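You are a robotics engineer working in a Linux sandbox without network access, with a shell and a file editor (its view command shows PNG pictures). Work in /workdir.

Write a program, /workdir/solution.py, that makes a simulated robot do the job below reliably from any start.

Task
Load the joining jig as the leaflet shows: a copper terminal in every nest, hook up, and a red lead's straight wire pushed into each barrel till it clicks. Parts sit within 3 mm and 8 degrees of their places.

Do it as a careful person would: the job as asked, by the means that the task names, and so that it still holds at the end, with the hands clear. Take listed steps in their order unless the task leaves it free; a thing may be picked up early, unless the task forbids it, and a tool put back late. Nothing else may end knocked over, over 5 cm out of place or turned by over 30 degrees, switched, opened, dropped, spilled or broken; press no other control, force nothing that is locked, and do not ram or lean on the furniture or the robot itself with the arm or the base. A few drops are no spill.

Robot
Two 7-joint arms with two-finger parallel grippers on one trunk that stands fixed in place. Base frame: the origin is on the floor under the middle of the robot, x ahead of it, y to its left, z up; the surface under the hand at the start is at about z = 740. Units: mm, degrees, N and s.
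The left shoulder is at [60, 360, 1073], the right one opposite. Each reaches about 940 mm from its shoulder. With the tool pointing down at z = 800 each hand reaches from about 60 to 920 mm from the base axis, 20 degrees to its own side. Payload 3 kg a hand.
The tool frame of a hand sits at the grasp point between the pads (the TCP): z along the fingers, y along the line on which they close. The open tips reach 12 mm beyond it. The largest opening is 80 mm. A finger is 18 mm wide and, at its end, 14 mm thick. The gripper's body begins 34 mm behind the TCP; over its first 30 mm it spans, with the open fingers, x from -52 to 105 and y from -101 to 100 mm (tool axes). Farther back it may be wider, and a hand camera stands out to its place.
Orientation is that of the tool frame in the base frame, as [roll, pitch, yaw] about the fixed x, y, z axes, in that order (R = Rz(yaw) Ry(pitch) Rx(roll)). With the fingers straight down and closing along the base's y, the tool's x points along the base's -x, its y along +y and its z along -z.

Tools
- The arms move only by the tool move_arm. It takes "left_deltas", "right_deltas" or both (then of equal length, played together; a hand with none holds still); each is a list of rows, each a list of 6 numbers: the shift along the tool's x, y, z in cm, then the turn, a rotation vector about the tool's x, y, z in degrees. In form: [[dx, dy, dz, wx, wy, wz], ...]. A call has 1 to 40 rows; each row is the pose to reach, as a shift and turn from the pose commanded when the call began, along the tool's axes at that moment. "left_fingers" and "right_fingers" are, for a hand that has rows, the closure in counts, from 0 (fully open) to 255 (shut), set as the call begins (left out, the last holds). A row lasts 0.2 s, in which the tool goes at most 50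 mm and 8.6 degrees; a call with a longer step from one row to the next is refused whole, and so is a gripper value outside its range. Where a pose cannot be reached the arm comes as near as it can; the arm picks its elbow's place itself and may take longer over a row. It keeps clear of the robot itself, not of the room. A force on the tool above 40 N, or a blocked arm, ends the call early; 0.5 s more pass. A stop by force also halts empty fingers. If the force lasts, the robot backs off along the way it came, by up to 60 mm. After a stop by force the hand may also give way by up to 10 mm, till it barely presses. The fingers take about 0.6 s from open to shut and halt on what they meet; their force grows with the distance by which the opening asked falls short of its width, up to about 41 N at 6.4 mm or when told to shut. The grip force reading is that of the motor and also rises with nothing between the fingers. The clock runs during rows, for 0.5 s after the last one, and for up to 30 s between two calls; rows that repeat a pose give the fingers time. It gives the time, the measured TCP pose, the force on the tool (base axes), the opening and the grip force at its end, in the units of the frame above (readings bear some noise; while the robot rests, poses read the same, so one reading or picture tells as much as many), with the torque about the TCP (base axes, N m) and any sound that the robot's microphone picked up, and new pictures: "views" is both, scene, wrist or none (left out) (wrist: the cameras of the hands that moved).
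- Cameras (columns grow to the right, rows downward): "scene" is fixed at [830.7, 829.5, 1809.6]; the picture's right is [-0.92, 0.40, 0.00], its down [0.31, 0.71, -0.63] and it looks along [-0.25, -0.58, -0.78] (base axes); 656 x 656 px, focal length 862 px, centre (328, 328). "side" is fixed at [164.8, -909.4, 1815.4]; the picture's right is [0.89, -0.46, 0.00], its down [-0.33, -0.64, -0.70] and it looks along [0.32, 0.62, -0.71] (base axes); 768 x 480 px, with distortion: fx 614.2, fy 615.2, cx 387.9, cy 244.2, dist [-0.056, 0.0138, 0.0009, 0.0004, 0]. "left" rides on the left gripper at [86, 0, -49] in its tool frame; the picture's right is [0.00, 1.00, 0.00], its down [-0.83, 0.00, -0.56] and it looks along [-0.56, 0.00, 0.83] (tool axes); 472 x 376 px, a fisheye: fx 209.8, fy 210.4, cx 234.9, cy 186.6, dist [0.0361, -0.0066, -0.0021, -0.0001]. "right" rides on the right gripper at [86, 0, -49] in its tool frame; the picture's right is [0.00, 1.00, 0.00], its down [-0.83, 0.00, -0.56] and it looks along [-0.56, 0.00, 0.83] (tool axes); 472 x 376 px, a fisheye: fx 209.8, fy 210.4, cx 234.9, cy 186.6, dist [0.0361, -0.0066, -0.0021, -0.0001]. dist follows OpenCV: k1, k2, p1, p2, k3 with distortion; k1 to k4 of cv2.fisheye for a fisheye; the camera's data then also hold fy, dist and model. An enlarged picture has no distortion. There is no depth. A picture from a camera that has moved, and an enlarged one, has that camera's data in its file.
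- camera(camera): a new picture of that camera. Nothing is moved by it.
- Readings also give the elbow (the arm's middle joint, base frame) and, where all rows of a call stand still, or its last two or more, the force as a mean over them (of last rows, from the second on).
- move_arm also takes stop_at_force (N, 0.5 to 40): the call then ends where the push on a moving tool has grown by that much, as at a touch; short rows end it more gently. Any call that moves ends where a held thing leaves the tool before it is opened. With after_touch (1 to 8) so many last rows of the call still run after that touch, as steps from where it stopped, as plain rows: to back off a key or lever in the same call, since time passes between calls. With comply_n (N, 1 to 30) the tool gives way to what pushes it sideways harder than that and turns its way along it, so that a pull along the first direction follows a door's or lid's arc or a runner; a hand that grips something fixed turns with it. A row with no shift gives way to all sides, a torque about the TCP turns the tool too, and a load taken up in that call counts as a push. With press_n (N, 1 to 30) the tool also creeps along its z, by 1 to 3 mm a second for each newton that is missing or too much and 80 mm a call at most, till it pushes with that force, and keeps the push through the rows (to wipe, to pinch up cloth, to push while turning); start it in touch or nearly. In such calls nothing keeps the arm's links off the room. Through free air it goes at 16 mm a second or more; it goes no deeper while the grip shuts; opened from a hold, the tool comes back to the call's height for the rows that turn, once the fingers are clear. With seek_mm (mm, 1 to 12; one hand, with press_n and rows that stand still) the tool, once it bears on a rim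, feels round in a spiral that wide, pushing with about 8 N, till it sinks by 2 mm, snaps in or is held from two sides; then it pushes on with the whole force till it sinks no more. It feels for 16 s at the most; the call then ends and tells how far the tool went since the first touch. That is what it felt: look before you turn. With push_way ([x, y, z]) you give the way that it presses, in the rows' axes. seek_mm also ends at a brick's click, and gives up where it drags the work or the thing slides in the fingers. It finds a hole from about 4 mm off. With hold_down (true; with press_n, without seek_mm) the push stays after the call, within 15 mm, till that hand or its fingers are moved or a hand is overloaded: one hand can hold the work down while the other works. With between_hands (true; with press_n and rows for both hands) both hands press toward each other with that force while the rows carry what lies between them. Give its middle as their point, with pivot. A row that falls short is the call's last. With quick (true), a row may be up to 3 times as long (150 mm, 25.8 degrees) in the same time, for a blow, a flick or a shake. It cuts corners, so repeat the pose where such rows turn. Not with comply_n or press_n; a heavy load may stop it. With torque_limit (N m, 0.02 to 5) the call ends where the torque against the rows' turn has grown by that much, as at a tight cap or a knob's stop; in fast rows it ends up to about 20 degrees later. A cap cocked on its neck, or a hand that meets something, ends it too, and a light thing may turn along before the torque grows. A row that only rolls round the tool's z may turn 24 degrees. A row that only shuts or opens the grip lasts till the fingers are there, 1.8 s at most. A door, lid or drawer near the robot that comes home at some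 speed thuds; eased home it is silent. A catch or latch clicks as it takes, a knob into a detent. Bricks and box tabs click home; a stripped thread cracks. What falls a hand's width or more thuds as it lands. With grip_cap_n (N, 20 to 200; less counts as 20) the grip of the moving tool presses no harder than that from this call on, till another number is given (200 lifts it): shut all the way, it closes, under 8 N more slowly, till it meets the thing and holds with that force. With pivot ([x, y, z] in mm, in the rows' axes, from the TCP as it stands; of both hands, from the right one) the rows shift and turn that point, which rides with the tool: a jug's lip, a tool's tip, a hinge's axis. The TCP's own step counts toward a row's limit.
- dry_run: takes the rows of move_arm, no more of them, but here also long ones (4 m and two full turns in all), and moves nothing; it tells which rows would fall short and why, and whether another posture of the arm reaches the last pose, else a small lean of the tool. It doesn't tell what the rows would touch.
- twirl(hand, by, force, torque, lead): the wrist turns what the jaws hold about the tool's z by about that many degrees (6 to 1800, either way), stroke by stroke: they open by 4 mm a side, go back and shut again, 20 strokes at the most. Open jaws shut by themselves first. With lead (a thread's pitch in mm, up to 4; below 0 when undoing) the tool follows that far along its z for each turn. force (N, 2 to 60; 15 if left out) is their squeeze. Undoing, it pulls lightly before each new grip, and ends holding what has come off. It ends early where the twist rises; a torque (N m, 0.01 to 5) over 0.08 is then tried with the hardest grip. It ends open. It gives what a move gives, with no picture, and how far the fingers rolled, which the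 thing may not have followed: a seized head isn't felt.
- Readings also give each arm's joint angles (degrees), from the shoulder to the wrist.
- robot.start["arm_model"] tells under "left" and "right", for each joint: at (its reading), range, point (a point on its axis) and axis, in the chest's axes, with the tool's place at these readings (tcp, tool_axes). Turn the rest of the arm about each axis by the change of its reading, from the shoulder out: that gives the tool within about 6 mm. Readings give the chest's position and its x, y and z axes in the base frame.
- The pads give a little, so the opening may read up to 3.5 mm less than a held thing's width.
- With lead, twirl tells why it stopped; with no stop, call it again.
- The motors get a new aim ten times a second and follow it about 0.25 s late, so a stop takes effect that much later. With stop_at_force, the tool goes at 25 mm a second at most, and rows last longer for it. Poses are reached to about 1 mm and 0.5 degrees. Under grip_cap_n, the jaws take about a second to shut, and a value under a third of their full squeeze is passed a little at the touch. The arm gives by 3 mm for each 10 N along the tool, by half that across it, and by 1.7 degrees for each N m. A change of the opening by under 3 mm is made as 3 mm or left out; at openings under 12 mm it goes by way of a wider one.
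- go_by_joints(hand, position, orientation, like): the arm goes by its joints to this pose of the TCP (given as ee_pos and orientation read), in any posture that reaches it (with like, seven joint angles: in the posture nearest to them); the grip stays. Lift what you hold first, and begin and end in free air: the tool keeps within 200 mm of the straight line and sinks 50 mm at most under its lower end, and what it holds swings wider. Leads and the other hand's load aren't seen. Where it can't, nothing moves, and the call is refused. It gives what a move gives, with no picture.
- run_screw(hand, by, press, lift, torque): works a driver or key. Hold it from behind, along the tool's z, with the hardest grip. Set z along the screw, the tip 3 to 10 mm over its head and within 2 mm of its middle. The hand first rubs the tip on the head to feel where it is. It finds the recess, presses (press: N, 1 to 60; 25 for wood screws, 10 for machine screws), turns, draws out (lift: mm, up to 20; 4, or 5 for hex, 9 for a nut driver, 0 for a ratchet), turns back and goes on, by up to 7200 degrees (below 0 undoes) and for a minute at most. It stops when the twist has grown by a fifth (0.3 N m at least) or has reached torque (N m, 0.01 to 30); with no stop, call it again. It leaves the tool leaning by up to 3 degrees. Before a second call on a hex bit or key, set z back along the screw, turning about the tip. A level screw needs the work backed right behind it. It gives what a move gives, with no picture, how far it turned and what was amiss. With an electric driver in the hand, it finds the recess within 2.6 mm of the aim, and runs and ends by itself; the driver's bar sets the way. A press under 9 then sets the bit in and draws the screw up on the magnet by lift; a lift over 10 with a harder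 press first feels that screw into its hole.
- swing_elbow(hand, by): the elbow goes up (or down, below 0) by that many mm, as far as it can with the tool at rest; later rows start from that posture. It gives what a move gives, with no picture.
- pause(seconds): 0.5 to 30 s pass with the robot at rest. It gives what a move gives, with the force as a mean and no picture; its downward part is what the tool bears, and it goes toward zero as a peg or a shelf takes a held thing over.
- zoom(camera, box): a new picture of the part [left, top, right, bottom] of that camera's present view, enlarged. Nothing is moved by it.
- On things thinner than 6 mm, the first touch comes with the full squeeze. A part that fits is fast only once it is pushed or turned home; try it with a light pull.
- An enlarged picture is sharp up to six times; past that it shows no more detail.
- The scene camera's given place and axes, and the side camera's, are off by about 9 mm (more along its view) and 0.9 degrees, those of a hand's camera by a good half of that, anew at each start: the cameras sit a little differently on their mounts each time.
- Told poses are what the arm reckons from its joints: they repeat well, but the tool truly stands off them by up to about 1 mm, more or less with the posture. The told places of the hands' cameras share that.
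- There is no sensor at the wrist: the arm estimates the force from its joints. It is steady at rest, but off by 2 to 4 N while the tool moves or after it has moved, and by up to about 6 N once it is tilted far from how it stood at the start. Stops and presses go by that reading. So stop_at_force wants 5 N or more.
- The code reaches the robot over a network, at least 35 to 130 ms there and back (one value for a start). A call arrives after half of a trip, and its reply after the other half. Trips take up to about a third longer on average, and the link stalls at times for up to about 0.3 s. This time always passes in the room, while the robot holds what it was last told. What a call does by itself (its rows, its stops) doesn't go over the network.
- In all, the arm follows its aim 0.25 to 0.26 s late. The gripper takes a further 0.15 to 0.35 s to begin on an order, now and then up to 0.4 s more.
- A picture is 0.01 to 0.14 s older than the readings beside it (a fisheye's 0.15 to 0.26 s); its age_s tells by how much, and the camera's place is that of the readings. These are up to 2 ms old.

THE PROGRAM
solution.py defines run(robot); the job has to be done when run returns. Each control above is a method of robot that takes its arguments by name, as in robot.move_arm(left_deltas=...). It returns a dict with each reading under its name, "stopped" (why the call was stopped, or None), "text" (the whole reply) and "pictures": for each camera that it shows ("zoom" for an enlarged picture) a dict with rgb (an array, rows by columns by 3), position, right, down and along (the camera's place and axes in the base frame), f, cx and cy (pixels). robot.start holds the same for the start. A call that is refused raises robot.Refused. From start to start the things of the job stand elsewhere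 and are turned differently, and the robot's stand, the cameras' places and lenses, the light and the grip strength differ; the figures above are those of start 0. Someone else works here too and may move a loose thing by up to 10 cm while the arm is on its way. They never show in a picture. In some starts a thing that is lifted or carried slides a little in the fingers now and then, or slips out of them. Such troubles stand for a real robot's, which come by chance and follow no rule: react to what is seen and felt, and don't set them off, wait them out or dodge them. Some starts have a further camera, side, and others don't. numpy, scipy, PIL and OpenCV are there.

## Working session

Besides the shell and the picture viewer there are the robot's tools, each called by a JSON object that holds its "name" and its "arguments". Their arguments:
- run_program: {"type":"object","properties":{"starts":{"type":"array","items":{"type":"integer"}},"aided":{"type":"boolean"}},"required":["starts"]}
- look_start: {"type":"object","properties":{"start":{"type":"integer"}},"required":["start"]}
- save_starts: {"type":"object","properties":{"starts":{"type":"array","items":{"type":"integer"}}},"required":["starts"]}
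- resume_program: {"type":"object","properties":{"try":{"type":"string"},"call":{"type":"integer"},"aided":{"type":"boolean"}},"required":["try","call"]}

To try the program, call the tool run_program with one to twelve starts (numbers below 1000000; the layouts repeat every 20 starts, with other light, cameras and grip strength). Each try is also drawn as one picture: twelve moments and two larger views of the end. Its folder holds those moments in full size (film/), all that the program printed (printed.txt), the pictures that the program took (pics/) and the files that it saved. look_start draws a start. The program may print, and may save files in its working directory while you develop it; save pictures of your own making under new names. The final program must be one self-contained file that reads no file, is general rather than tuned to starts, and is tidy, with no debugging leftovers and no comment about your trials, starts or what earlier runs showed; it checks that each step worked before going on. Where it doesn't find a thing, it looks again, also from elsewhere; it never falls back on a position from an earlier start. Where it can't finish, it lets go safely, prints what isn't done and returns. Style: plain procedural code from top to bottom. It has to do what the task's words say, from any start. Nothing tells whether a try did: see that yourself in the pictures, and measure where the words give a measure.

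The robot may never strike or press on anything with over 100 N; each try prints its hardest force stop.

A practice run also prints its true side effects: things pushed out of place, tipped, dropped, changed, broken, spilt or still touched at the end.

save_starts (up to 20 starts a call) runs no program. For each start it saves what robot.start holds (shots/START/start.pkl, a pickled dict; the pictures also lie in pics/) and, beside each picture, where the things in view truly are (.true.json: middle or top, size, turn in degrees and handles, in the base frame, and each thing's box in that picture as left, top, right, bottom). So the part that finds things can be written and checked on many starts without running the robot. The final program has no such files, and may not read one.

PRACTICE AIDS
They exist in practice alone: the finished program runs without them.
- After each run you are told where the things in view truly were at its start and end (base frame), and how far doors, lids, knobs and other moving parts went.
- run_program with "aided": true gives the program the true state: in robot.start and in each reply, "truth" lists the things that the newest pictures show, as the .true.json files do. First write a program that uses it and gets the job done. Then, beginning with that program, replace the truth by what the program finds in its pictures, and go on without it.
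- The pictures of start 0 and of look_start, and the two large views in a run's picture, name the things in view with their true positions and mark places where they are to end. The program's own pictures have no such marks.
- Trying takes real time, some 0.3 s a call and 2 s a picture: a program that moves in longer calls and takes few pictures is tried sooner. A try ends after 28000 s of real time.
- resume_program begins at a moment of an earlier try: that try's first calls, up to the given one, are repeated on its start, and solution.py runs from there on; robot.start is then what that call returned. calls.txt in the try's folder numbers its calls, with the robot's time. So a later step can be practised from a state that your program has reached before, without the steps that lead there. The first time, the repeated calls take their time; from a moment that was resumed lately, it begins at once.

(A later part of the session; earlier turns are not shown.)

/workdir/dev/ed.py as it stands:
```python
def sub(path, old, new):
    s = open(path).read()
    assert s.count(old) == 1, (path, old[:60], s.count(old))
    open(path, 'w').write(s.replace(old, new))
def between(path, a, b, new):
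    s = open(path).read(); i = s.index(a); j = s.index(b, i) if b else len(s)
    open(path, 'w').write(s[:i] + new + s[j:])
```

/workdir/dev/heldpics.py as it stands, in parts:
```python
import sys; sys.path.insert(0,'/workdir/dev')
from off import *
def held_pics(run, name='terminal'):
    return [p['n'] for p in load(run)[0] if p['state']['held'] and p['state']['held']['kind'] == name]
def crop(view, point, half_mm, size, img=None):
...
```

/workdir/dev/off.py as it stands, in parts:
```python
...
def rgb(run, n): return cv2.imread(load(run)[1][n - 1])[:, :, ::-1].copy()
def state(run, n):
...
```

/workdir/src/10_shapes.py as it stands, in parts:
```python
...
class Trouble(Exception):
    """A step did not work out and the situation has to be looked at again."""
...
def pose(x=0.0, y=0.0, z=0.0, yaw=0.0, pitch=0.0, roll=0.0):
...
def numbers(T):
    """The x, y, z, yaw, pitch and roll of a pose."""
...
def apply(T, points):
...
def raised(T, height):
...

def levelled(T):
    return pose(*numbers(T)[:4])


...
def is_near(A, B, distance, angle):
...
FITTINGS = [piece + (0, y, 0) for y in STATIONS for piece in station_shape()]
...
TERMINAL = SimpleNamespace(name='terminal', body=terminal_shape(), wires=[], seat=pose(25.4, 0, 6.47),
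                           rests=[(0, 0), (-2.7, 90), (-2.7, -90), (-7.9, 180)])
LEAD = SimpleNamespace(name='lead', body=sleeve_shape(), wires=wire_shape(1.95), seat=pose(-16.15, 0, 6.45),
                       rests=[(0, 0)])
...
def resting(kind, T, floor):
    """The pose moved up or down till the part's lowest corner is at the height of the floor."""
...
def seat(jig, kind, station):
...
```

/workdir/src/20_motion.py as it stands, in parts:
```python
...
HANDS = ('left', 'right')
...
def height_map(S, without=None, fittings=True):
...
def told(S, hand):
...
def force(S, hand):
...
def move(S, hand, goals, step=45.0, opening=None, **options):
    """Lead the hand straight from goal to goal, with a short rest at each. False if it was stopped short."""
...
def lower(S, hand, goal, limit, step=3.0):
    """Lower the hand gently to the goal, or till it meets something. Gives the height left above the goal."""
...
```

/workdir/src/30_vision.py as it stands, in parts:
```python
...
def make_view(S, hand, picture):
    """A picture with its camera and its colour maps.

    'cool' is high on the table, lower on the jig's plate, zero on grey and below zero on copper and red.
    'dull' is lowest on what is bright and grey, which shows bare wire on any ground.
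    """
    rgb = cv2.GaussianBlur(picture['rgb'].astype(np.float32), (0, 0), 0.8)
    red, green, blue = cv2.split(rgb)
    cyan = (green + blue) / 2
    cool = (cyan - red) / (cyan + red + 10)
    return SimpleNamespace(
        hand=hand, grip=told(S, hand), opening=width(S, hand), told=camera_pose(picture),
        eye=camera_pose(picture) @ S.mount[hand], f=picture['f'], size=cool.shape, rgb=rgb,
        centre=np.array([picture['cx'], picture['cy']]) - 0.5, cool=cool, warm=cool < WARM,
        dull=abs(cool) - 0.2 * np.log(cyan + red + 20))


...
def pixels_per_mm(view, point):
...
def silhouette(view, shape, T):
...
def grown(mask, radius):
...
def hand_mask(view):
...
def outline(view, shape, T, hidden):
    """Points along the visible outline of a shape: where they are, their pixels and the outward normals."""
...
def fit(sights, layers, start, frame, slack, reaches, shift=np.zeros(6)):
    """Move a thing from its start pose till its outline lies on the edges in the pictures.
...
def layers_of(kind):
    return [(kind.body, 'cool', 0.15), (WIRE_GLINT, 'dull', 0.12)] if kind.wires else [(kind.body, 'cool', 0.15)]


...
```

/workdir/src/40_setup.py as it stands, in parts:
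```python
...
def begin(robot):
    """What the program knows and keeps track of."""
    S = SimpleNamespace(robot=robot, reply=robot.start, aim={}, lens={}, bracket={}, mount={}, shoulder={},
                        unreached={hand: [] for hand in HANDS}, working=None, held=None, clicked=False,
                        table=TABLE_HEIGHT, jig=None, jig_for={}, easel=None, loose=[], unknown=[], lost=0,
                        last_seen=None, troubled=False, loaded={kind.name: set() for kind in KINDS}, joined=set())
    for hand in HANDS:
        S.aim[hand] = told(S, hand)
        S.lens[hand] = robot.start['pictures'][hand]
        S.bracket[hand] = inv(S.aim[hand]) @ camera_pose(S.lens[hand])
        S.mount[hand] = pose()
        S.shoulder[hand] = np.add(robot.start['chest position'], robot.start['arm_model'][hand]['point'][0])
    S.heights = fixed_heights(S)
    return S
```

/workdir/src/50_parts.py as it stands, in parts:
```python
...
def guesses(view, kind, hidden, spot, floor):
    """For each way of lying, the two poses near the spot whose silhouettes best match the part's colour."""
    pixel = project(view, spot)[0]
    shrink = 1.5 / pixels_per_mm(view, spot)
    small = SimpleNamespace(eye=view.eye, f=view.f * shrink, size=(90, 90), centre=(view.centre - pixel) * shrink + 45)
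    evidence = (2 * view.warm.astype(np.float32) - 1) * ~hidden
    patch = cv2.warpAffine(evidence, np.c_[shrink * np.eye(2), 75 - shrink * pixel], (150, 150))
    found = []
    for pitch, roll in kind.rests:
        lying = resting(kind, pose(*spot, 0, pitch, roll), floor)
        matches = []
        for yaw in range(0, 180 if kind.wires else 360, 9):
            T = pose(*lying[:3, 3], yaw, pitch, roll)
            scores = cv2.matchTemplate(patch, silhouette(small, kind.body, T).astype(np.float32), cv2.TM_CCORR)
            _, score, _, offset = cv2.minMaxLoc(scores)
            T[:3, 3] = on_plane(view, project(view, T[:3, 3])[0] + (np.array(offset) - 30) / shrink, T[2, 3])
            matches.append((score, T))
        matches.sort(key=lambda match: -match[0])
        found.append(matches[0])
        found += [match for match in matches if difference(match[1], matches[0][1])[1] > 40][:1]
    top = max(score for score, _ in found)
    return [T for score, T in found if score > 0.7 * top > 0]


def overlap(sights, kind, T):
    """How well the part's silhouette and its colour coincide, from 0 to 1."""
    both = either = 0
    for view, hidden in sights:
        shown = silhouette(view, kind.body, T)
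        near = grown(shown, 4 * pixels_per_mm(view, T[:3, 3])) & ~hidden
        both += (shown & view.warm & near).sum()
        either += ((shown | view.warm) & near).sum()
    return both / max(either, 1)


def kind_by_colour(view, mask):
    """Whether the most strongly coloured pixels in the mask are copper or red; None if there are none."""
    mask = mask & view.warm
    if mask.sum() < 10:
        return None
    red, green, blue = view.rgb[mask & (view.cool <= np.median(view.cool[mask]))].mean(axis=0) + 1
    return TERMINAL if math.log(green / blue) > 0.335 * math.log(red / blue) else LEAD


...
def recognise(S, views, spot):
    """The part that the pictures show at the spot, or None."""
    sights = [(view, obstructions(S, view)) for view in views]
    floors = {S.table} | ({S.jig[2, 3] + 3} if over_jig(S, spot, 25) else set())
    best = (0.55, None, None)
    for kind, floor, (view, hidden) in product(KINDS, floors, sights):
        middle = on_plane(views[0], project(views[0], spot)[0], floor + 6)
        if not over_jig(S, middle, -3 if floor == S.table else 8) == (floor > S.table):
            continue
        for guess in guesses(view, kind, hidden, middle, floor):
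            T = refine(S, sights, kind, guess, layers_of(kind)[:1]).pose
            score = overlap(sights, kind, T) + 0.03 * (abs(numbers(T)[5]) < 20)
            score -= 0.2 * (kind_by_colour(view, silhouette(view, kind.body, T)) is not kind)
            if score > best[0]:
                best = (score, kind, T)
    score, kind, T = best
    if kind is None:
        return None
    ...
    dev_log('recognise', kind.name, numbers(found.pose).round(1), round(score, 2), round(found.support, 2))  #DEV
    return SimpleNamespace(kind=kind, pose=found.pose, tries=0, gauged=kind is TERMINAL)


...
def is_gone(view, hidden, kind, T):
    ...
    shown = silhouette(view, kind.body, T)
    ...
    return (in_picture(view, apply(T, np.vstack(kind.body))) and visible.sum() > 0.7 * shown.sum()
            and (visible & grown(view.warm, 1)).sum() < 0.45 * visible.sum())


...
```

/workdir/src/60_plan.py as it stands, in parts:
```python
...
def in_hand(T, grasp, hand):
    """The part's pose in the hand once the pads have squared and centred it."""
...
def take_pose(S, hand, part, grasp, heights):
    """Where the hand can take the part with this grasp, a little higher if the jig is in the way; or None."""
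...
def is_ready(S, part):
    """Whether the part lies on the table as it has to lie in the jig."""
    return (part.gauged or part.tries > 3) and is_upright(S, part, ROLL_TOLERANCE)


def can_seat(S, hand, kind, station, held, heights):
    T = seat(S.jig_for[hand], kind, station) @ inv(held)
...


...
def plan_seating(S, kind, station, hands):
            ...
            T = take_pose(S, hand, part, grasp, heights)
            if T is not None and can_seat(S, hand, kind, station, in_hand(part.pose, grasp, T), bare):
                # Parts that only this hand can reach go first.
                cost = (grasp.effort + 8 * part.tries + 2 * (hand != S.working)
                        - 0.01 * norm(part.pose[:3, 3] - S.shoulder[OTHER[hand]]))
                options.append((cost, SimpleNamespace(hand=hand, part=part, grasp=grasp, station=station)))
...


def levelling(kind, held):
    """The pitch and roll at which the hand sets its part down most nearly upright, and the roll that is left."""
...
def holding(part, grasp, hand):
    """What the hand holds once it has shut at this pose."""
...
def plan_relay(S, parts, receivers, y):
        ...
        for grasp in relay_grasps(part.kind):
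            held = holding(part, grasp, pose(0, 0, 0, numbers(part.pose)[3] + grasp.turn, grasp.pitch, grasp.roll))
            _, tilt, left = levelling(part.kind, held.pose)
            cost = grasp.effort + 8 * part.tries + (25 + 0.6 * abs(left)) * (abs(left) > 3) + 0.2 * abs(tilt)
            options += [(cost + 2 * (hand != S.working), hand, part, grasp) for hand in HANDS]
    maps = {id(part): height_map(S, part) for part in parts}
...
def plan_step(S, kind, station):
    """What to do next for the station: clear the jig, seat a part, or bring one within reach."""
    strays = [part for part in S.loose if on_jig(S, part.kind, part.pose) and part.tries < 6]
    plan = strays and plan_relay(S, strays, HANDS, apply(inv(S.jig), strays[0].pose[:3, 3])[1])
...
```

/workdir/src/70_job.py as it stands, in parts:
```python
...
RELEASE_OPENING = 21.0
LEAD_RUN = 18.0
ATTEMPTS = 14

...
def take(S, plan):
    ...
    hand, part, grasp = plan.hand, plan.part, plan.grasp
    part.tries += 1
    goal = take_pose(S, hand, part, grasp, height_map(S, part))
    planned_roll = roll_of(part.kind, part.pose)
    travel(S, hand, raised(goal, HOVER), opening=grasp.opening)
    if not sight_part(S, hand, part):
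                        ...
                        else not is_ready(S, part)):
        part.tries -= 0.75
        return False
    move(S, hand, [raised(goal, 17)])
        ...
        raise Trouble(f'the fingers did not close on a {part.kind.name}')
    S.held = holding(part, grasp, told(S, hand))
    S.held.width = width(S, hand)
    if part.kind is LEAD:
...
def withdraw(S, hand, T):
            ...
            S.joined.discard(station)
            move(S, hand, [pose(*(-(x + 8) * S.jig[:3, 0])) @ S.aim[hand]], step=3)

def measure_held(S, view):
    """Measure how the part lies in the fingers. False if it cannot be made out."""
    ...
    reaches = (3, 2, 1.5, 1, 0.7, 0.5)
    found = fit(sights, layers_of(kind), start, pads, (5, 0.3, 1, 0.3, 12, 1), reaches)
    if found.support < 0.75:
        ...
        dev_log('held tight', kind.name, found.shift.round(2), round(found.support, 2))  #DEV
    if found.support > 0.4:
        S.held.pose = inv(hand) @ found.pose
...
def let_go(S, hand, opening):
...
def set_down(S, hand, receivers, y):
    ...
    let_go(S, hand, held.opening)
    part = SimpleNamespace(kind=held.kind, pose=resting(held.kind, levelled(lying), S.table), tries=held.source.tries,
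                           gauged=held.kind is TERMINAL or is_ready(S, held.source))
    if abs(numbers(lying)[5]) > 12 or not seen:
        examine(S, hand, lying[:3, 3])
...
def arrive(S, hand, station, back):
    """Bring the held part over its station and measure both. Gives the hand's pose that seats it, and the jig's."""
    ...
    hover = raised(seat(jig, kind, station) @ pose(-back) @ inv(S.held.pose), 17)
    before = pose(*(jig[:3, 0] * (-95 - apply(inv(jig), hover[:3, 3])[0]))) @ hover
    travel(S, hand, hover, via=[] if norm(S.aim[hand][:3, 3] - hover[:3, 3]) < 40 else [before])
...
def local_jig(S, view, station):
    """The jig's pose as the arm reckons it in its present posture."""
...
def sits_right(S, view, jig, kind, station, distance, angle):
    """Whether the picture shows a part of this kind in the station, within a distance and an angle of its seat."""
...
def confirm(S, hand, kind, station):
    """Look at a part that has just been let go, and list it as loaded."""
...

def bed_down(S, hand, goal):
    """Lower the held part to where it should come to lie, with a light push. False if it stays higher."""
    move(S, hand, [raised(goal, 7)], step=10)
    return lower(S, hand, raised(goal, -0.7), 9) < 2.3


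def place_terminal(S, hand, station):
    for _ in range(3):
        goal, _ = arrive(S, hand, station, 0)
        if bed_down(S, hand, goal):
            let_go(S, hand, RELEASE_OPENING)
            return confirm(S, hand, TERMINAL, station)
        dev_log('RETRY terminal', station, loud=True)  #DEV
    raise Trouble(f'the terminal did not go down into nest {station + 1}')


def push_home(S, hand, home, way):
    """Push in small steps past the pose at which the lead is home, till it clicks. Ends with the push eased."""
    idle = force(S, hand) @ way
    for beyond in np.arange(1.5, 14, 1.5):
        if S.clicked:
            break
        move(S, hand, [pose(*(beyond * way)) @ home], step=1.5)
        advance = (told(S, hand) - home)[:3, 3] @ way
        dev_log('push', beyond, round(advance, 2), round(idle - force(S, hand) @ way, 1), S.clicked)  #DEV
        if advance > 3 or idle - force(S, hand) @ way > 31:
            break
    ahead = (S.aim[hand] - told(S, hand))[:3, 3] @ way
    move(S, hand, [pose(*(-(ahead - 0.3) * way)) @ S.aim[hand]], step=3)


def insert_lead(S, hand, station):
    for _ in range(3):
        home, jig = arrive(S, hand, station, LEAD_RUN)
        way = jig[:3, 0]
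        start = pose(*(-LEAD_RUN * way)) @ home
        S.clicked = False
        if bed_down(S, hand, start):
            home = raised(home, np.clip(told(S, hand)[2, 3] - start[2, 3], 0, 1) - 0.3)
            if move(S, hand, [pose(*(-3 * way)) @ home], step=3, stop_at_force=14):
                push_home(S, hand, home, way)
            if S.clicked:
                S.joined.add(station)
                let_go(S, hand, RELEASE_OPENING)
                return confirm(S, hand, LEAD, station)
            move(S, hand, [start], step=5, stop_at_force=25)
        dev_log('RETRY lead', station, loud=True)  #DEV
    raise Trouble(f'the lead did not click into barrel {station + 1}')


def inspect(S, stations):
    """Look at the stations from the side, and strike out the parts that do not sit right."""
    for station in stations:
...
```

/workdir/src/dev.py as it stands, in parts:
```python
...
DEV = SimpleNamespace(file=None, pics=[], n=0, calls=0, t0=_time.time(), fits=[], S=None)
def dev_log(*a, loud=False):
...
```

View /workdir/v/a.png

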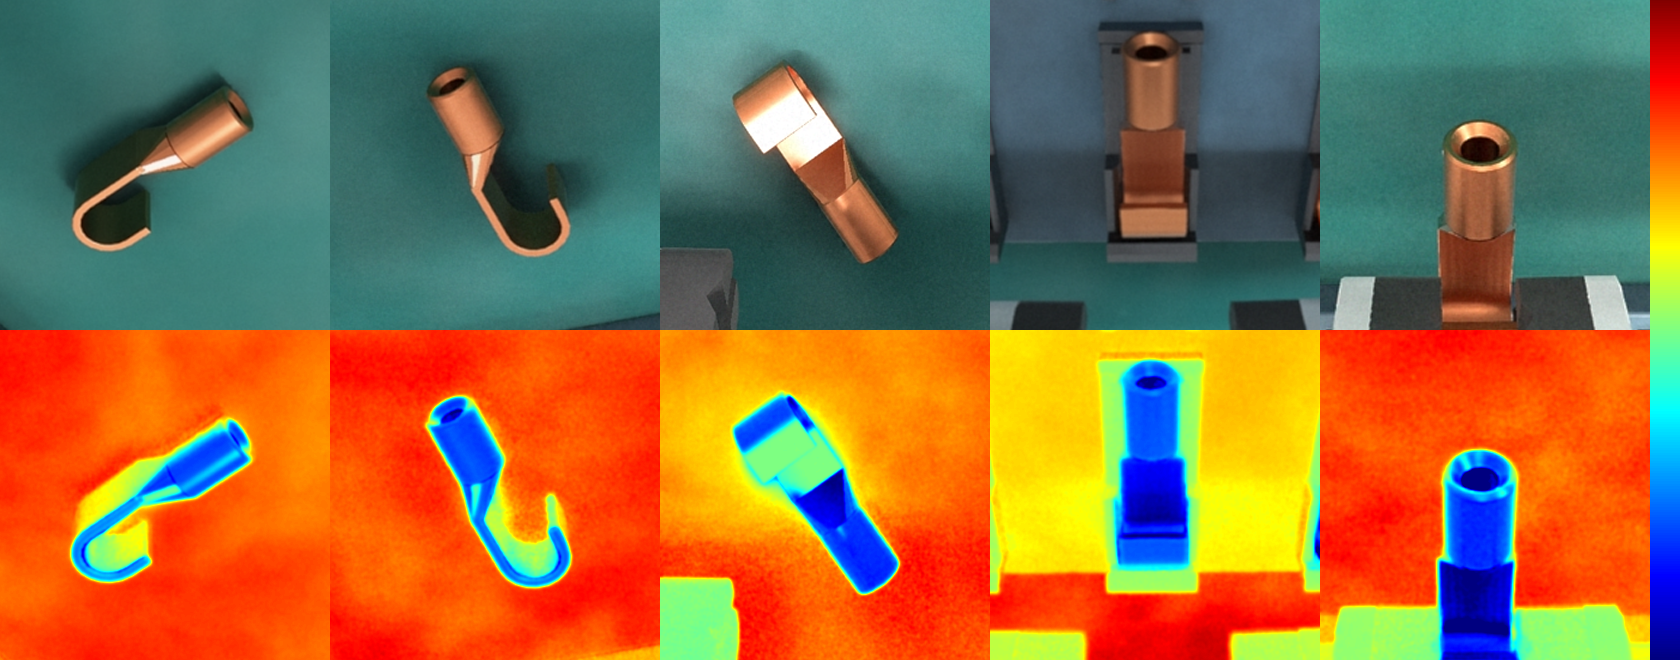

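```bash
cd /workdir && cat > /tmp/e2.py <<'EOF'
import sys; sys.path.insert(0, '/workdir/dev')
from ed import *
V='src/30_vision.py'; U='src/40_setup.py'; P='src/50_parts.py'; L='src/60_plan.py'; J='src/70_job.py'
sub(V, '''    'dull' is lowest on what is bright and grey, which shows bare wire on any ground.
''', '''    'flat' is the same without the shades of copper, whose steps would pass for an outline.
    'dull' is lowest on what is bright and grey, which shows bare wire on any ground.
''')
sub(V, '''        dull=abs(cool)''', '''        flat=np.maximum(cool, -0.22), dull=abs(cool)''')
sub(V, '''if kind.wires else [(kind.body, 'cool', 0.15)]''', '''if kind.wires else [(kind.body, 'flat', 0.15)]''')
sub(P, '''    evidence = (2 * view.warm.astype(np.float32) - 1) * ~hidden
''', '''    evidence = np.where(view.warm, 1, -np.clip(0.4 + 3 * view.cool, 0.4, 1)).astype(np.float32) * ~hidden
''')
between(P, 'def overlap(', 'def kind_by_colour', '''def overlap(sights, kind, T):
    """How well the part's silhouette and its colour coincide, from 0 to 1.

    Faces that glare or mirror the ground lose their colour; they count in part if they differ from the ground.
    """
    both = either = 0
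    for view, hidden in sights:
        shown = silhouette(view, kind.body, T)
        near = grown(shown, 4 * pixels_per_mm(view, T[:3, 3])) & ~hidden
        if (near & ~shown).any():
            pale = view.cool < np.median(view.cool[near & ~shown]) - 0.1
            both += np.where(view.warm, 1, 0.7 * pale)[shown & near].sum()
            either += ((shown | view.warm) & near).sum()
    return both / max(either, 1)


''')
sub(P, ".sum() < 0.45 * visible.sum())", ".sum() < 0.3 * visible.sum())")
sub(P, "pose=found.pose, tries=0, gauged", "pose=found.pose, relays=0, gauged")
sub(U, "unreached={hand: [] for hand in HANDS}, working", "unreached={hand: [] for hand in HANDS}, missed=[], working")
sub(L, "(part.gauged or part.tries > 3)", "(part.gauged or part.relays > 2)")
sub(L, '''def can_seat(''', '''def misses(S, T, angle=181):
    """How many grasps near this pose have come to nothing."""
    return sum(is_near(T, other, 30, angle) for other in S.missed)


def bad_record(S, part, T):
    return 8 * part.relays + 6 * misses(S, T) + 12 * misses(S, T, 15)


def can_seat(''')
sub(L, '''            if T is not None and can_seat(S, hand, kind, station, in_hand(part.pose, grasp, T), bare):
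                # Parts that only this hand can reach go first.
                cost = (grasp.effort + 8 * part.tries + 2 * (hand != S.working)
''', '''            if (T is not None and misses(S, T, 15) < 3
                    and can_seat(S, hand, kind, station, in_hand(part.pose, grasp, T), bare)):
                # Parts that only this hand can reach go first.
                cost = (grasp.effort + bad_record(S, part, T) + 2 * (hand != S.working)
''')
sub(L, '''            held = holding(part, grasp, pose(0, 0, 0, numbers(part.pose)[3] + grasp.turn, grasp.pitch, grasp.roll))
            _, tilt, left = levelling(part.kind, held.pose)
            cost = grasp.effort + 8 * part.tries + (25 + 0.6 * abs(left)) * (abs(left) > 3) + 0.2 * abs(tilt)
''', '''            T = pose(*part.pose[:3, 3], numbers(part.pose)[3] + grasp.turn, grasp.pitch, grasp.roll)
            _, tilt, left = levelling(part.kind, in_hand(part.pose, grasp, T))
            cost = grasp.effort + bad_record(S, part, T) + (25 + 0.6 * abs(left)) * (abs(left) > 3) + 0.2 * abs(tilt)
''')
sub(L, "and part.tries < 6]", "and misses(S, part.pose) < 6]")
sub(J, '''    part.tries += 1
    goal = take_pose(S, hand, part, grasp, height_map(S, part))
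''', '''    goal = take_pose(S, hand, part, grasp, height_map(S, part))
    S.missed.append(goal)
''')
sub(J, "        part.tries -= 0.75\n", "")
sub(J, '''    S.held = holding(part, grasp, told(S, hand))
''', '''    S.missed.pop()
    S.held = holding(part, grasp, told(S, hand))
''')
sub(J, '''    part = SimpleNamespace(kind=held.kind, pose=resting(held.kind, levelled(lying), S.table), tries=held.source.tries,
                           gauged=held.kind is TERMINAL or is_ready(S, held.source))
''', '''    part = SimpleNamespace(kind=held.kind, pose=resting(held.kind, levelled(lying), S.table),
                           relays=held.source.relays + 1, gauged=held.kind is TERMINAL or is_ready(S, held.source))
''')
between(J, "    found = fit(sights, layers_of(kind), start, pads, (5, 0.3, 1,", "    if found.support > 0.4:", '''    found = fit(sights, layers_of(kind), start, pads, (2, 0.5, 1, 0.7, 12, 1), reaches)
    if found.support < 0.75:
        fits = [fit(sights, layers_of(kind), start, pads, (8, 0.5, 3, 0.7, 30, 1), reaches, np.array([x, 0, 0, 0, pitch, 0.0]))
                for x, pitch in product((-6, 0, 6), (-40, -20, 0, 20, 40))]
        found = max(fits + [found], key=lambda found: found.support)
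    dev_log('held', kind.name, found.shift.round(2), round(found.support, 2))  #DEV
    if norm(found.shift[:3]) < 4 and abs(found.shift[4]) < 3.5:
        found = fit(sights, layers_of(kind), start, pads, (0.15, 0.3, 0.15, 0.2, 0.15, 0.3), reaches)
        dev_log('held tight', kind.name, found.shift.round(2), round(found.support, 2))  #DEV
''')
between(J, "def bed_down(", "def push_home(", '''def bed_down(S, hand, goal):
    """Lower the held part from over the goal till it lies on the jig. Gives the pose in which it barely bears."""
    move(S, hand, [raised(goal, 8)], step=10)
    height = lower(S, hand, raised(goal, -2), 8) - 2
    dev_log('bed_down', round(height, 2))  #DEV
    return raised(goal, height) if height < 5.5 else None


def place_terminal(S, hand, station):
    """Lower the terminal short of its place, slide its hook up to the nest's end wall, and let it down there."""
    for _ in range(3):
        home, jig = arrive(S, hand, station, 0)
        way = jig[:3, 0]
        start = bed_down(S, hand, along(home, way, -WALL_RUN))
        if start is not None:
            start = raised(start, 0.5)
            move(S, hand, [start, along(start, way, 2 * WALL_RUN)], step=1.5, stop_at_force=9)
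            run = (told(S, hand) - start)[:3, 3] @ way
            S.aim[hand] = along(start, way, run)
            drop = 3.5 - lower(S, hand, raised(along(start, way, run - 0.3), -3.5), 6, step=1.5)
            dev_log('wall at', round(run - WALL_RUN, 2), 'drop', round(drop, 2))  #DEV
            if (told(S, hand) - home)[2, 3] < 4.5:
                let_go(S, hand, RELEASE_OPENING)
                return confirm(S, hand, TERMINAL, station)
        dev_log('RETRY terminal', station, loud=True)  #DEV
    raise Trouble(f'the terminal did not go down into nest {station + 1}')


''')
sub(J, "LEAD_RUN = 18.0\n", "WALL_RUN = 3.5\nLEAD_RUN = 18.0\n")
sub('src/10_shapes.py', '''def levelled(T):''', '''def along(T, way, distance):
    return pose(*(distance * way)) @ T


def levelled(T):''')
between(J, "def push_home(", "def inspect(", '''def push_home(S, hand, home, way):
    """Push in small steps past the pose at which the lead is home, till it clicks. Ends with the push eased."""
    idle = force(S, hand) @ way
    for beyond in np.arange(0, 17, 1.5):
        if S.clicked:
            break
        move(S, hand, [along(home, way, beyond)], step=1.5)
        advance = (told(S, hand) - home)[:3, 3] @ way
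        dev_log('push', beyond, round(advance, 2), round(idle - force(S, hand) @ way, 1), S.clicked)  #DEV
        if advance > 5 or idle - force(S, hand) @ way > 31:
            break
    ahead = (S.aim[hand] - told(S, hand))[:3, 3] @ way
    move(S, hand, [along(S.aim[hand], way, 0.3 - ahead)], step=3)


def insert_lead(S, hand, station):
    """Lay the lead between the rails, slide its wire into the barrel and push till it clicks."""
    for _ in range(3):
        home, jig = arrive(S, hand, station, LEAD_RUN)
        way = jig[:3, 0]
        start = bed_down(S, hand, along(home, way, -LEAD_RUN))
        S.clicked = False
        if start is not None:
            home = raised(along(start, way, LEAD_RUN), -0.3)
            if move(S, hand, [raised(start, -0.3), along(home, way, -4)], step=3, stop_at_force=14):
                push_home(S, hand, home, way)
            if S.clicked:
                S.joined.add(station)
                let_go(S, hand, RELEASE_OPENING)
                return confirm(S, hand, LEAD, station)
            move(S, hand, [start], step=5, stop_at_force=25)
        dev_log('RETRY lead', station, loud=True)  #DEV
    raise Trouble(f'the lead did not click into barrel {station + 1}')


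''')
sub(J, "move(S, hand, [pose(*(-(x + 8) * S.jig[:3, 0])) @ S.aim[hand]], step=3)", "move(S, hand, [along(S.aim[hand], S.jig[:3, 0], -x - 8)], step=3)")
sub(J, "before = pose(*(jig[:3, 0] * (-95 - apply(inv(jig), hover[:3, 3])[0]))) @ hover", "before = along(hover, jig[:3, 0], -95 - apply(inv(jig), hover[:3, 3])[0])")
EOF
python3 /tmp/e2.py && python3 dev/build.py && cat > /tmp/h.py <<'EOF'
import sys; sys.path.insert(0,'/workdir/dev')
from heldpics import *
for run in ['13_20','13_37','13_38','13_21']:
    for n in held_pics(run)[:13]:
        S,view=state(run,n); print(run,n,end=' '); 
        import io; DEV.file=io.StringIO(); measure_held(S,view); print(DEV.file.getvalue().replace('\n',' | ').replace('held','').replace('terminal',''))
DEV.file=sys.stdout
for run,n in [('13_21',184),('13_21',185),('13_21',186)]:
    S,view=state(run,n); measure_held(S,view)
for run,ns,pt in [('13_37',(71,72),(458.3,-128.3,745.7)),('13_21',(71,72),(566,-24,746)),('13_21',(75,76),(902,169,746))]:
    S,_=state(run,ns[-1]); recognise(S,[state(run,n)[1] for n in ns],np.array(pt))
for n in (46,60):
    S,view=state('13_20',n); st=1 if n==46 else 5
    sits_right(S,view,local_jig(S,view,st),TERMINAL,st,1.5,4)
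EOF
python3 /tmp/h.py
```

```text
1616 lines
13_20 39   [ 0.76 -0.12 -0.57  0.02 -2.67 -0.09] 0.9 |  tight  [ 0.   -0.15  0.02  0.01 -0.02 -0.02] 0.92 | 
13_20 45   [-1.8  -0.27  0.04  0.21 -2.49 -0.22] 0.94 |  tight  [-0.14 -0.29 -0.21  0.05  0.01 -0.02] 0.81 | 
13_20 50   [-0.54 -0.17 -0.28  0.13 -3.34 -0.04] 0.93 |  tight  [-0.1  -0.19 -0.16  0.04  0.   -0.03] 0.84 | 
13_20 53   [ 0.02 -0.03  0.17 -0.2  -2.26 -0.02] 0.88 |  tight  [ 0.09  0.03  0.18 -0.03 -0.03  0.  ] 0.88 | 
13_20 56   [-0.04 -0.17  0.04  0.05 -2.85  0.03] 0.9 |  tight  [ 0.07 -0.15  0.14  0.02 -0.02 -0.01] 0.83 | 
13_20 59   [-0.36 -0.42  0.07  0.52 -2.09 -0.37] 0.89 |  tight  [-0.   -0.52  0.02  0.12 -0.01 -0.07] 0.86 | 
13_20 64   [ 0.02 -0.3  -0.04  0.27 -2.52 -0.38] 0.91 |  tight  [ 0.03 -0.35  0.08  0.08 -0.02 -0.05] 0.87 | 
13_20 67   [-0.81  0.4   0.21 -0.44 -2.8   0.45] 0.92 |  tight  [-0.02  0.48 -0.02 -0.11 -0.    0.07] 0.8 | 
13_20 70   [-1.38  0.22  0.13 -0.12 -2.54  0.24] 0.97 |  tight  [-0.14  0.23 -0.21 -0.05  0.02  0.03] 0.86 | 
13_37 35   [ 0.9  -0.36 -0.44  0.49 -2.93 -0.43] 0.85 |  tight  [ 0.07 -0.32  0.13  0.06 -0.03 -0.04] 0.84 | 
13_37 42   [-0.6   0.17 -0.3  -0.44 -1.59  0.1 ] 0.89 |  tight  [-0.17  0.25 -0.24 -0.09  0.01  0.02] 0.85 | 
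13_37 45   [-0.88  0.23  0.03 -0.42 -2.68  0.21] 0.93 |  tight  [-0.11  0.33 -0.15 -0.12  0.    0.02] 0.85 | 
13_37 48   [ 0.14  0.02 -0.57 -0.37 -1.43 -0.05] 0.89 |  tight  [-0.11  0.16 -0.15 -0.07 -0.01  0.  ] 0.89 | 
13_37 51   [ 0.11 -0.55  0.11  0.75 -2.1  -0.4 ] 0.89 |  tight  [ 0.07 -0.63  0.15  0.13 -0.02 -0.06] 0.88 | 
13_37 54   [ 0.22 -0.36 -0.22  0.31 -1.82 -0.38] 0.89 |  tight  [ 0.   -0.38  0.03  0.07 -0.02 -0.07] 0.9 | 
13_37 57   [-0.54  0.29 -0.56 -0.36 -2.59 -0.02] 0.84 |  tight  [-0.18  0.37 -0.28 -0.08  0.01  0.02] 0.74 | 
13_37 60   [-1.86  0.67 -1.56 -0.83 -4.83  0.38] 0.96 | 
13_37 61   [-0.3  -0.29 -0.52 -0.2  -1.6  -0.13] 0.86 |  tight  [-0.16 -0.22 -0.22 -0.01  0.01 -0.05] 0.79 | 
13_37 62   [ 1.3  -0.33 -1.01 -0.37 -1.04 -0.08] 0.98 |  tight  [ 0.02 -0.21 -0.03 -0.02  0.02 -0.02] 0.96 | 
13_37 66   [-0.61 -0.26 -0.16 -0.14 -0.22 -0.09] 0.81 |  tight  [-0.17 -0.15 -0.21  0.01 -0.   -0.01] 0.81 | 
13_38 35   [ 0.5  -0.27 -1.15  0.14 -0.66 -0.12] 0.84 |  tight  [-0.17 -0.22 -0.25  0.04 -0.   -0.03] 0.86 | 
13_38 41   [-0.88  0.16 -0.22 -0.15 -0.5  -0.08] 0.92 |  tight  [-0.21  0.19 -0.29 -0.05  0.01  0.02] 0.89 | 
13_38 44   [-0.41  0.2  -0.89  0.    0.69  0.05] 0.95 |  tight  [-0.1   0.15 -0.08 -0.01 -0.03  0.02] 0.7 | 
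13_38 45   [ 1.04 -0.04 -0.68 -0.06  0.96 -0.24] 0.9 |  tight  [ 0.   -0.03 -0.04 -0.01  0.01 -0.01] 0.84 | 
13_38 46   [ 1.12 -0.06 -0.66  0.03  0.97 -0.18] 0.9 |  tight  [-0.   -0.06 -0.02  0.   -0.   -0.02] 0.77 | 
13_38 47   [ 1.51  0.28 -1.17  0.07  1.6   0.03] 0.96 |  tight  [-0.1   0.19 -0.2  -0.    0.    0.02] 0.75 | 
13_38 52   [-0.64  0.08 -0.88 -0.14 -2.1  -0.09] 0.93 |  tight  [-0.12  0.02 -0.19 -0.02  0.   -0.  ] 0.82 | 
13_38 55   [ 0.2   0.47 -0.22 -0.47 -0.23  0.25] 0.93 |  tight  [-0.02  0.54 -0.05 -0.1   0.01  0.06] 0.94 | 
13_38 58   [ 0.23  0.3  -0.56 -0.43 -0.66  0.23] 0.92 |  tight  [-0.13  0.36 -0.19 -0.08  0.    0.04] 0.89 | 
13_38 61   [-0.24  0.17  0.01 -0.38  0.55 -0.15] 0.91 |  tight  [-0.05  0.22 -0.11 -0.06  0.03  0.  ] 0.87 | 
13_38 62   [-0.43  0.27  0.18 -0.12  0.65  0.23] 0.83 |  tight  [-0.05  0.26 -0.08 -0.05  0.02  0.02] 0.77 | 
13_38 63   [ 0.12 -0.02  0.02  0.08  0.61  0.14] 0.84 |  tight  [ 0.04 -0.01  0.01  0.02  0.04  0.03] 0.79 | 
13_38 66   [ 0.2  -0.01 -0.45  0.14 -0.31  0.13] 0.96 |  tight  [-0.09 -0.01 -0.14  0.01  0.01  0.01] 0.94 | 
13_21 35   [-0.14  0.03 -0.5   0.   -0.13 -0.05] 0.9 |  tight  [-0.17  0.03 -0.28 -0.01  0.    0.  ] 0.88 | 
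13_21 41   [-0.53  0.1  -0.49 -0.04 -0.11  0.07] 0.93 |  tight  [-0.21  0.11 -0.35 -0.02  0.    0.01] 0.94 | 
13_21 42   [ 0.03  0.13 -0.63 -0.15 -2.84  0.06] 0.91 |  tight  [-0.11  0.06 -0.2  -0.02  0.    0.01] 0.82 | 
13_21 45   [ 0.74  0.52  0.02 -0.56  0.75  0.27] 0.89 |  tight  [ 0.1   0.22  0.18 -0.04  0.    0.04] 0.68 | 
13_21 48   [ 0.49  0.09 -0.32 -0.43  0.64 -0.03] 0.89 |  tight  [ 0.01  0.2  -0.07 -0.05  0.04  0.02] 0.91 | 
13_21 49   [ 0.44 -0.03 -0.31  0.01  0.62  0.04] 0.87 |  tight  [ 0.    0.07 -0.08 -0.    0.04  0.01] 0.81 | 
13_21 50   [ 0.29 -0.16 -0.38 -0.34  0.97 -0.09] 0.82 |  tight  [-0.03  0.06 -0.14 -0.02  0.05  0.01] 0.84 | 
13_21 51   [ 1.32 -0.37 -0.8   0.13  1.06 -0.23] 0.99 |  tight  [-0.06 -0.41 -0.14  0.03  0.01 -0.07] 0.79 | 
13_21 55   [ 0.45  0.14 -0.41 -0.17 -0.3  -0.07] 0.9 |  tight  [-0.03  0.12 -0.08 -0.03  0.02  0.01] 0.86 | 
13_21 58   [-0.18  0.29 -0.52 -0.64  0.23  0.15] 0.9 |  tight  [-0.18  0.45 -0.3  -0.1   0.01  0.04] 0.93 | 
13_21 61   [-0.76  0.74  0.08 -0.75  0.21  0.55] 0.91 |  tight  [-0.11  0.81 -0.14 -0.14  0.01  0.1 ] 0.9 | 
13_21 62   [-0.29  0.12  0.28 -0.66 -0.02  0.23] 0.86 |  tight  [ 0.02  0.3   0.07 -0.11 -0.01  0.01] 0.86 | 
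13_21 65   [-0.14  0.03  0.33  0.5   0.34 -0.08] 0.83 |  tight  [ 0.08 -0.09  0.13  0.07  0.01  0.01] 0.88 | 
held lead [-1.75  0.23 -0.51  0.07  0.67 -0.17] 0.87
held tight lead [-0.03  0.12 -0.03 -0.01 -0.01  0.  ] 0.41
held lead [-0.05  0.06 -0.14  0.22  0.73 -0.15] 0.86
held tight lead [ 0.03  0.02  0.02  0.05  0.03 -0.04] 0.86
held lead [-0.71  0.29 -1.23  0.11  1.67 -0.08] 0.89
held tight lead [-0.19  0.14 -0.22 -0.05 -0.09  0.07] 0.76
recognise terminal [ 461.7 -129.5  746.1    3.4   -2.6  -90.3] 0.83 0.86
recognise terminal [566.3 -24.  745.8  10.3  -2.4 -90.6] 0.86 0.9
recognise terminal [901.3 170.7 744.3  51.3   0.2  -0.2] 0.87 0.63
local_jig 1 [ 0.59 -0.31 -0.24  0.    0.07 -0.04] 0.92
sits terminal 1 [-1.93 -0.45 -0.17 -1.04 -0.4   0.57] 0.64 0.91
local_jig 5 [-0.09 -0.37  0.28 -0.01  0.08 -0.02] 0.94
sits terminal 5 [-2.07 -0.08 -0.06 -0.58 -2.55  0.57] 0.73 0.91
```

```bash
cd /workdir && for r in 20 38; do grep -E '^(sits terminal)|picture' runs/013_start$r/log.txt | awk '/picture/{p=$3; next} {print "   ",p,$0}' | head -16; done; cat > /tmp/c.py <<'EOF'
import sys; sys.path.insert(0,'/workdir/dev')
from heldpics import *
ims=[]
for run,n,st in [('13_20',40,0),('13_20',46,1),('13_20',51,2),('13_20',60,5),('13_20',65,6)]:
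    S,view=state(run,n)
    jig=local_jig(S,view,st); T=seat(jig,TERMINAL,st)
    im,M=crop(view,T[:3,3],24,760,rgb(run,n)); im=im[:,:,::-1].copy()
    im=np.clip(255*(im/255.)**0.6,0,255).astype('u1')
    px=outline(view,TERMINAL.body,T,hand_mask(view))[1]
    for q in px@M[:,:2].T+M[:,2]: cv2.circle(im,(int(q[0]),int(q[1])),1,(0,255,255),-1)
    px=outline(view,FITTINGS,jig,hand_mask(view))[1]
    for q in px@M[:,:2].T+M[:,2]: cv2.circle(im,(int(q[0]),int(q[1])),1,(255,255,0),-1)
    ims.append(im[:,210:550])
cv2.imwrite('v/a.png',np.hstack(ims))
EOF
python3 /tmp/c.py
```

```text
    40 sits terminal 0 [ 0.11 -0.09 -0.15 -1.04 -1.3  -0.86] 0.75 0.91
    46 sits terminal 1 [-1.76 -0.41 -0.22 -0.86 -0.4   0.54] 0.7 0.88
    47 sits terminal 0 [ 0.94 -0.1  -0.06  0.41 -2.01  1.65] 0.82 0.88
    48 sits terminal 1 [-1.36 -0.36 -0.08  2.05 -1.1   3.14] 0.87 0.91
    51 sits terminal 2 [-0.39  0.07 -0.28 -0.91  0.68 -0.32] 0.76 0.89
    54 sits terminal 3 [-0.93  0.14 -0.25 -0.82  0.04  1.25] 0.79 0.89
    57 sits terminal 4 [-0.95 -0.52 -0.17 -1.61 -0.77 -0.06] 0.83 0.88
    60 sits terminal 5 [-0.13 -0.12 -0.25 -0.38  5.77  2.62] 0.7 0.83
    61 sits terminal 4 [-0.7  -0.46 -0.08  1.1  -0.2   2.6 ] 0.87 0.91
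    62 sits terminal 5 [-1.5  -0.07 -0.07  1.36 -0.66  2.3 ] 0.85 0.91
    65 sits terminal 6 [ 0.35 -0.19 -0.09  0.03 -2.11 -0.62] 0.79 0.89
    68 sits terminal 7 [-0.11  0.08 -0.14 -0.81 -1.48 -1.32] 0.77 0.9
    71 sits terminal 8 [-0.09  0.16 -0.25  0.1  -0.61 -1.98] 0.73 0.9
    96 sits terminal 8 [ 0.76  0.49 -0.08 -0.63 -0.25 -1.49] 0.9 0.88
    97 sits terminal 7 [ 0.91 -0.06 -0.08 -0.18  0.22 -0.53] 0.87 0.88
    98 sits terminal 6 [ 0.97 -0.14 -0.11 -0.09  0.4  -1.24] 0.86 0.88
    36 sits terminal 0 [ 0.28 -0.04 -0.16 -1.06 -1.6   0.27] 0.85 0.9
    42 sits terminal 1 [ 0.01 -0.38 -0.16 -1.14 -1.5  -0.88] 0.91 0.91
    49 sits terminal 1 [ 0.04 -0.2  -0.02  0.36 -1.76  1.36] 0.83 0.91
    53 sits terminal 2 [-0.08 -0.23 -0.26 -1.18 -0.37  0.65] 0.84 0.9
    56 sits terminal 3 [ 0.25 -0.18 -0.24 -0.6  -1.18  0.91] 0.82 0.89
    59 sits terminal 4 [ 0.22  0.1  -0.2  -0.98 -0.94  0.91] 0.8 0.89
    64 sits terminal 5 [ 0.37 -0.27 -0.19  0.22 -0.98 -0.73] 0.77 0.89
    67 sits terminal 6 [ 0.28 -0.12 -0.05  0.47 -1.44  0.77] 0.87 0.9
    73 sits terminal 7 [ 0.35  0.28 -0.09  0.08 -1.81  1.1 ] 0.86 0.9
    80 sits terminal 8 [ 0.34 -0.29 -0.16 -1.37 -1.31 -0.88] 0.93 0.9
    105 sits terminal 8 [ 0.76  0.34 -0.09 -0.35  0.05 -1.43] 0.88 0.88
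    106 sits terminal 7 [ 0.94  0.04 -0.11 -0.39  0.09 -1.45] 0.88 0.88
    107 sits terminal 6 [ 0.87 -0.19 -0.08 -0.16 -0.24 -0.69] 0.85 0.88
    108 sits terminal 5 [ 1.01 -0.12 -0.12  0.42  0.22 -0.18] 0.85 0.88
    109 sits terminal 4 [ 0.76  0.07 -0.07 -0.74 -0.61 -1.33] 0.89 0.89
    110 sits terminal 3 [ 0.77  0.24 -0.08 -0.94 -0.61 -1.59] 0.89 0.89
local_jig 0 [ 0.4  -0.28  0.1   0.08  0.11  0.08] 0.94
local_jig 1 [ 0.59 -0.31 -0.24  0.    0.07 -0.04] 0.92
local_jig 2 [ 0.14 -0.36  0.13 -0.01  0.09 -0.03] 0.94
local_jig 5 [-0.09 -0.37  0.28 -0.01  0.08 -0.02] 0.94
local_jig 6 [-0.39 -0.38 -0.02  0.    0.11 -0.01] 0.96
```

View /workdir/v/a.png

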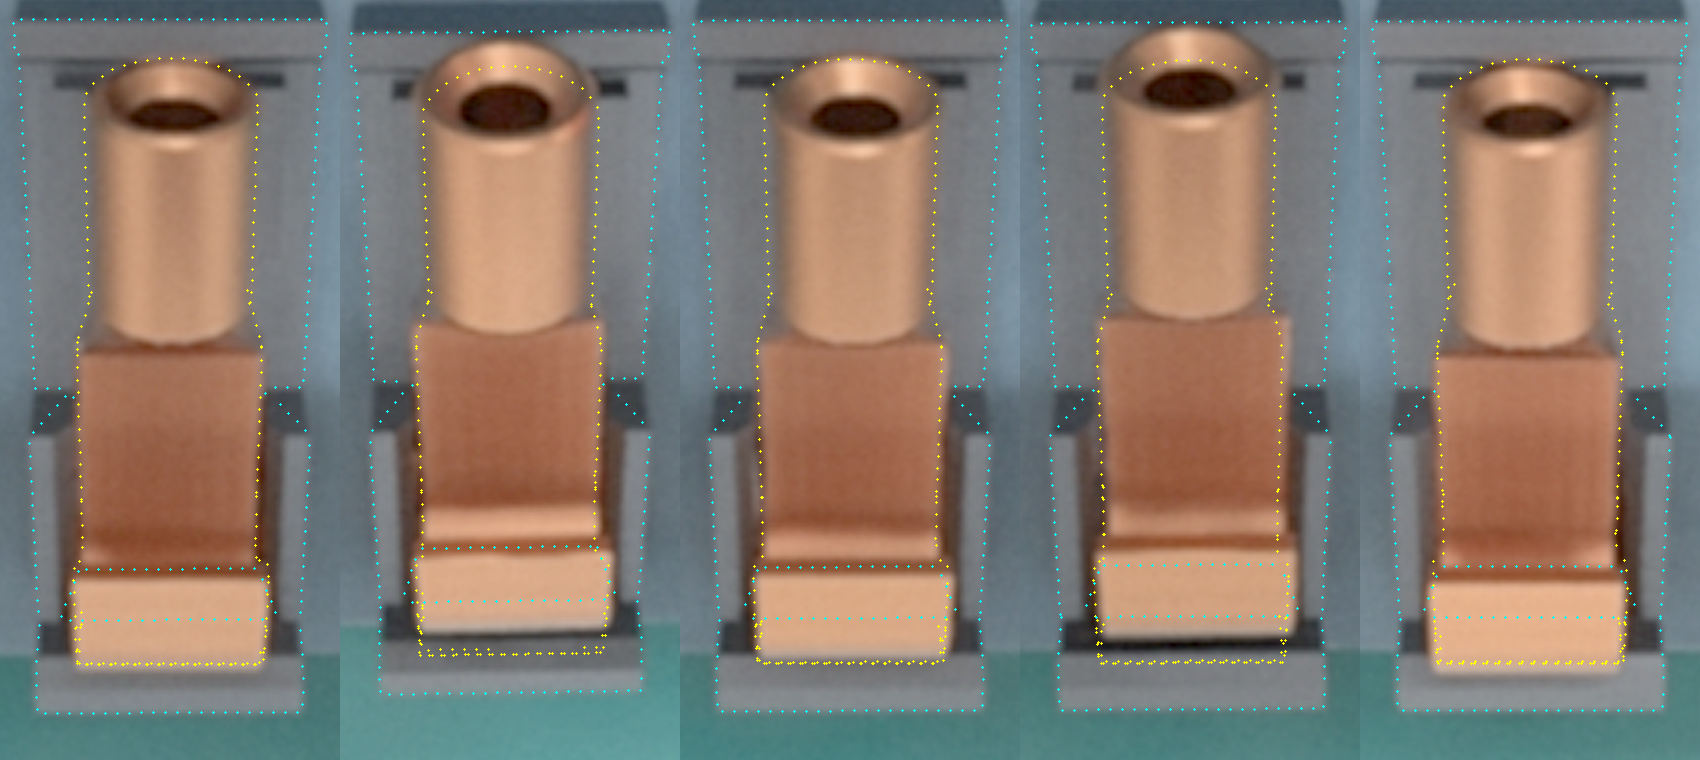

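```bash
cd /workdir && cat > /tmp/e3.py <<'EOF'
import sys; sys.path.insert(0, '/workdir/dev')
from ed import *
J='src/70_job.py'
between(J, "    if norm(found.shift[:3]) < 4 and abs(found.shift[4]) < 3.5:", "def let_go(", '''    if found.support < 0.45:
        return False
    if norm(found.shift[:3]) < 4 and abs(found.shift[4]) < 3.5:
        # A small shift is taken to lie across the line of sight, as the picture says little about depth.
        found = fit(sights, layers_of(kind), start, pads @ pose(pitch=34), (0.15, 0.3, 3, 0.2, 0.15, 0.3), reaches)
        dev_log('held tight', kind.name, found.shift.round(2), round(found.support, 2))  #DEV
    S.held.pose = inv(hand) @ found.pose
    return True


''')
EOF
python3 /tmp/e3.py && python3 dev/build.py && python3 /tmp/h.py | cut -c1-120 | sed -n '1,6p;17p;23p;47,53p'
```

```text
1618 lines
13_20 39   [ 0.76 -0.12 -0.57  0.02 -2.67 -0.09] 0.9 |  tight  [-0.01 -0.15  0.03 -0.   -0.02 -0.03] 0.92 | 
13_20 45   [-1.8  -0.27  0.04  0.21 -2.49 -0.22] 0.94 |  tight  [-0.01 -0.28 -0.76  0.03 -0.   -0.1 ] 0.82 | 
13_20 50   [-0.54 -0.17 -0.28  0.13 -3.34 -0.04] 0.93 |  tight  [-0.   -0.18 -0.3   0.03 -0.01 -0.06] 0.83 | 
13_20 53   [ 0.02 -0.03  0.17 -0.2  -2.26 -0.02] 0.88 |  tight  [-0.01  0.02  0.34 -0.02 -0.01  0.03] 0.85 | 
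13_20 56   [-0.04 -0.17  0.04  0.05 -2.85  0.03] 0.9 |  tight  [-0.01 -0.15  0.23  0.02 -0.01 -0.03] 0.82 | 
13_20 59   [-0.36 -0.42  0.07  0.52 -2.09 -0.37] 0.89 |  tight  [-0.01 -0.49  0.02  0.09 -0.01 -0.21] 0.85 | 
13_37 60   [-1.86  0.67 -1.56 -0.83 -4.83  0.38] 0.96 | 
13_38 44   [-0.41  0.2  -0.89  0.    0.69  0.05] 0.95 |  tight  [ 0.04  0.17 -1.   -0.02  0.03  0.04] 0.94 | 
held lead [-1.75  0.23 -0.51  0.07  0.67 -0.17] 0.87
held tight lead [-0.    0.16 -1.4   0.    0.01 -0.04] 0.85
held lead [-0.05  0.06 -0.14  0.22  0.73 -0.15] 0.86
held tight lead [ 0.01  0.03  0.06  0.03  0.02 -0.09] 0.85
held lead [-0.71  0.29 -1.23  0.11  1.67 -0.08] 0.89
held tight lead [ 0.01  0.2  -0.88 -0.01  0.01 -0.01] 0.85
recognise terminal [ 461.7 -129.5  746.1    3.4   -2.6  -90.3] 0.83 0.86
```

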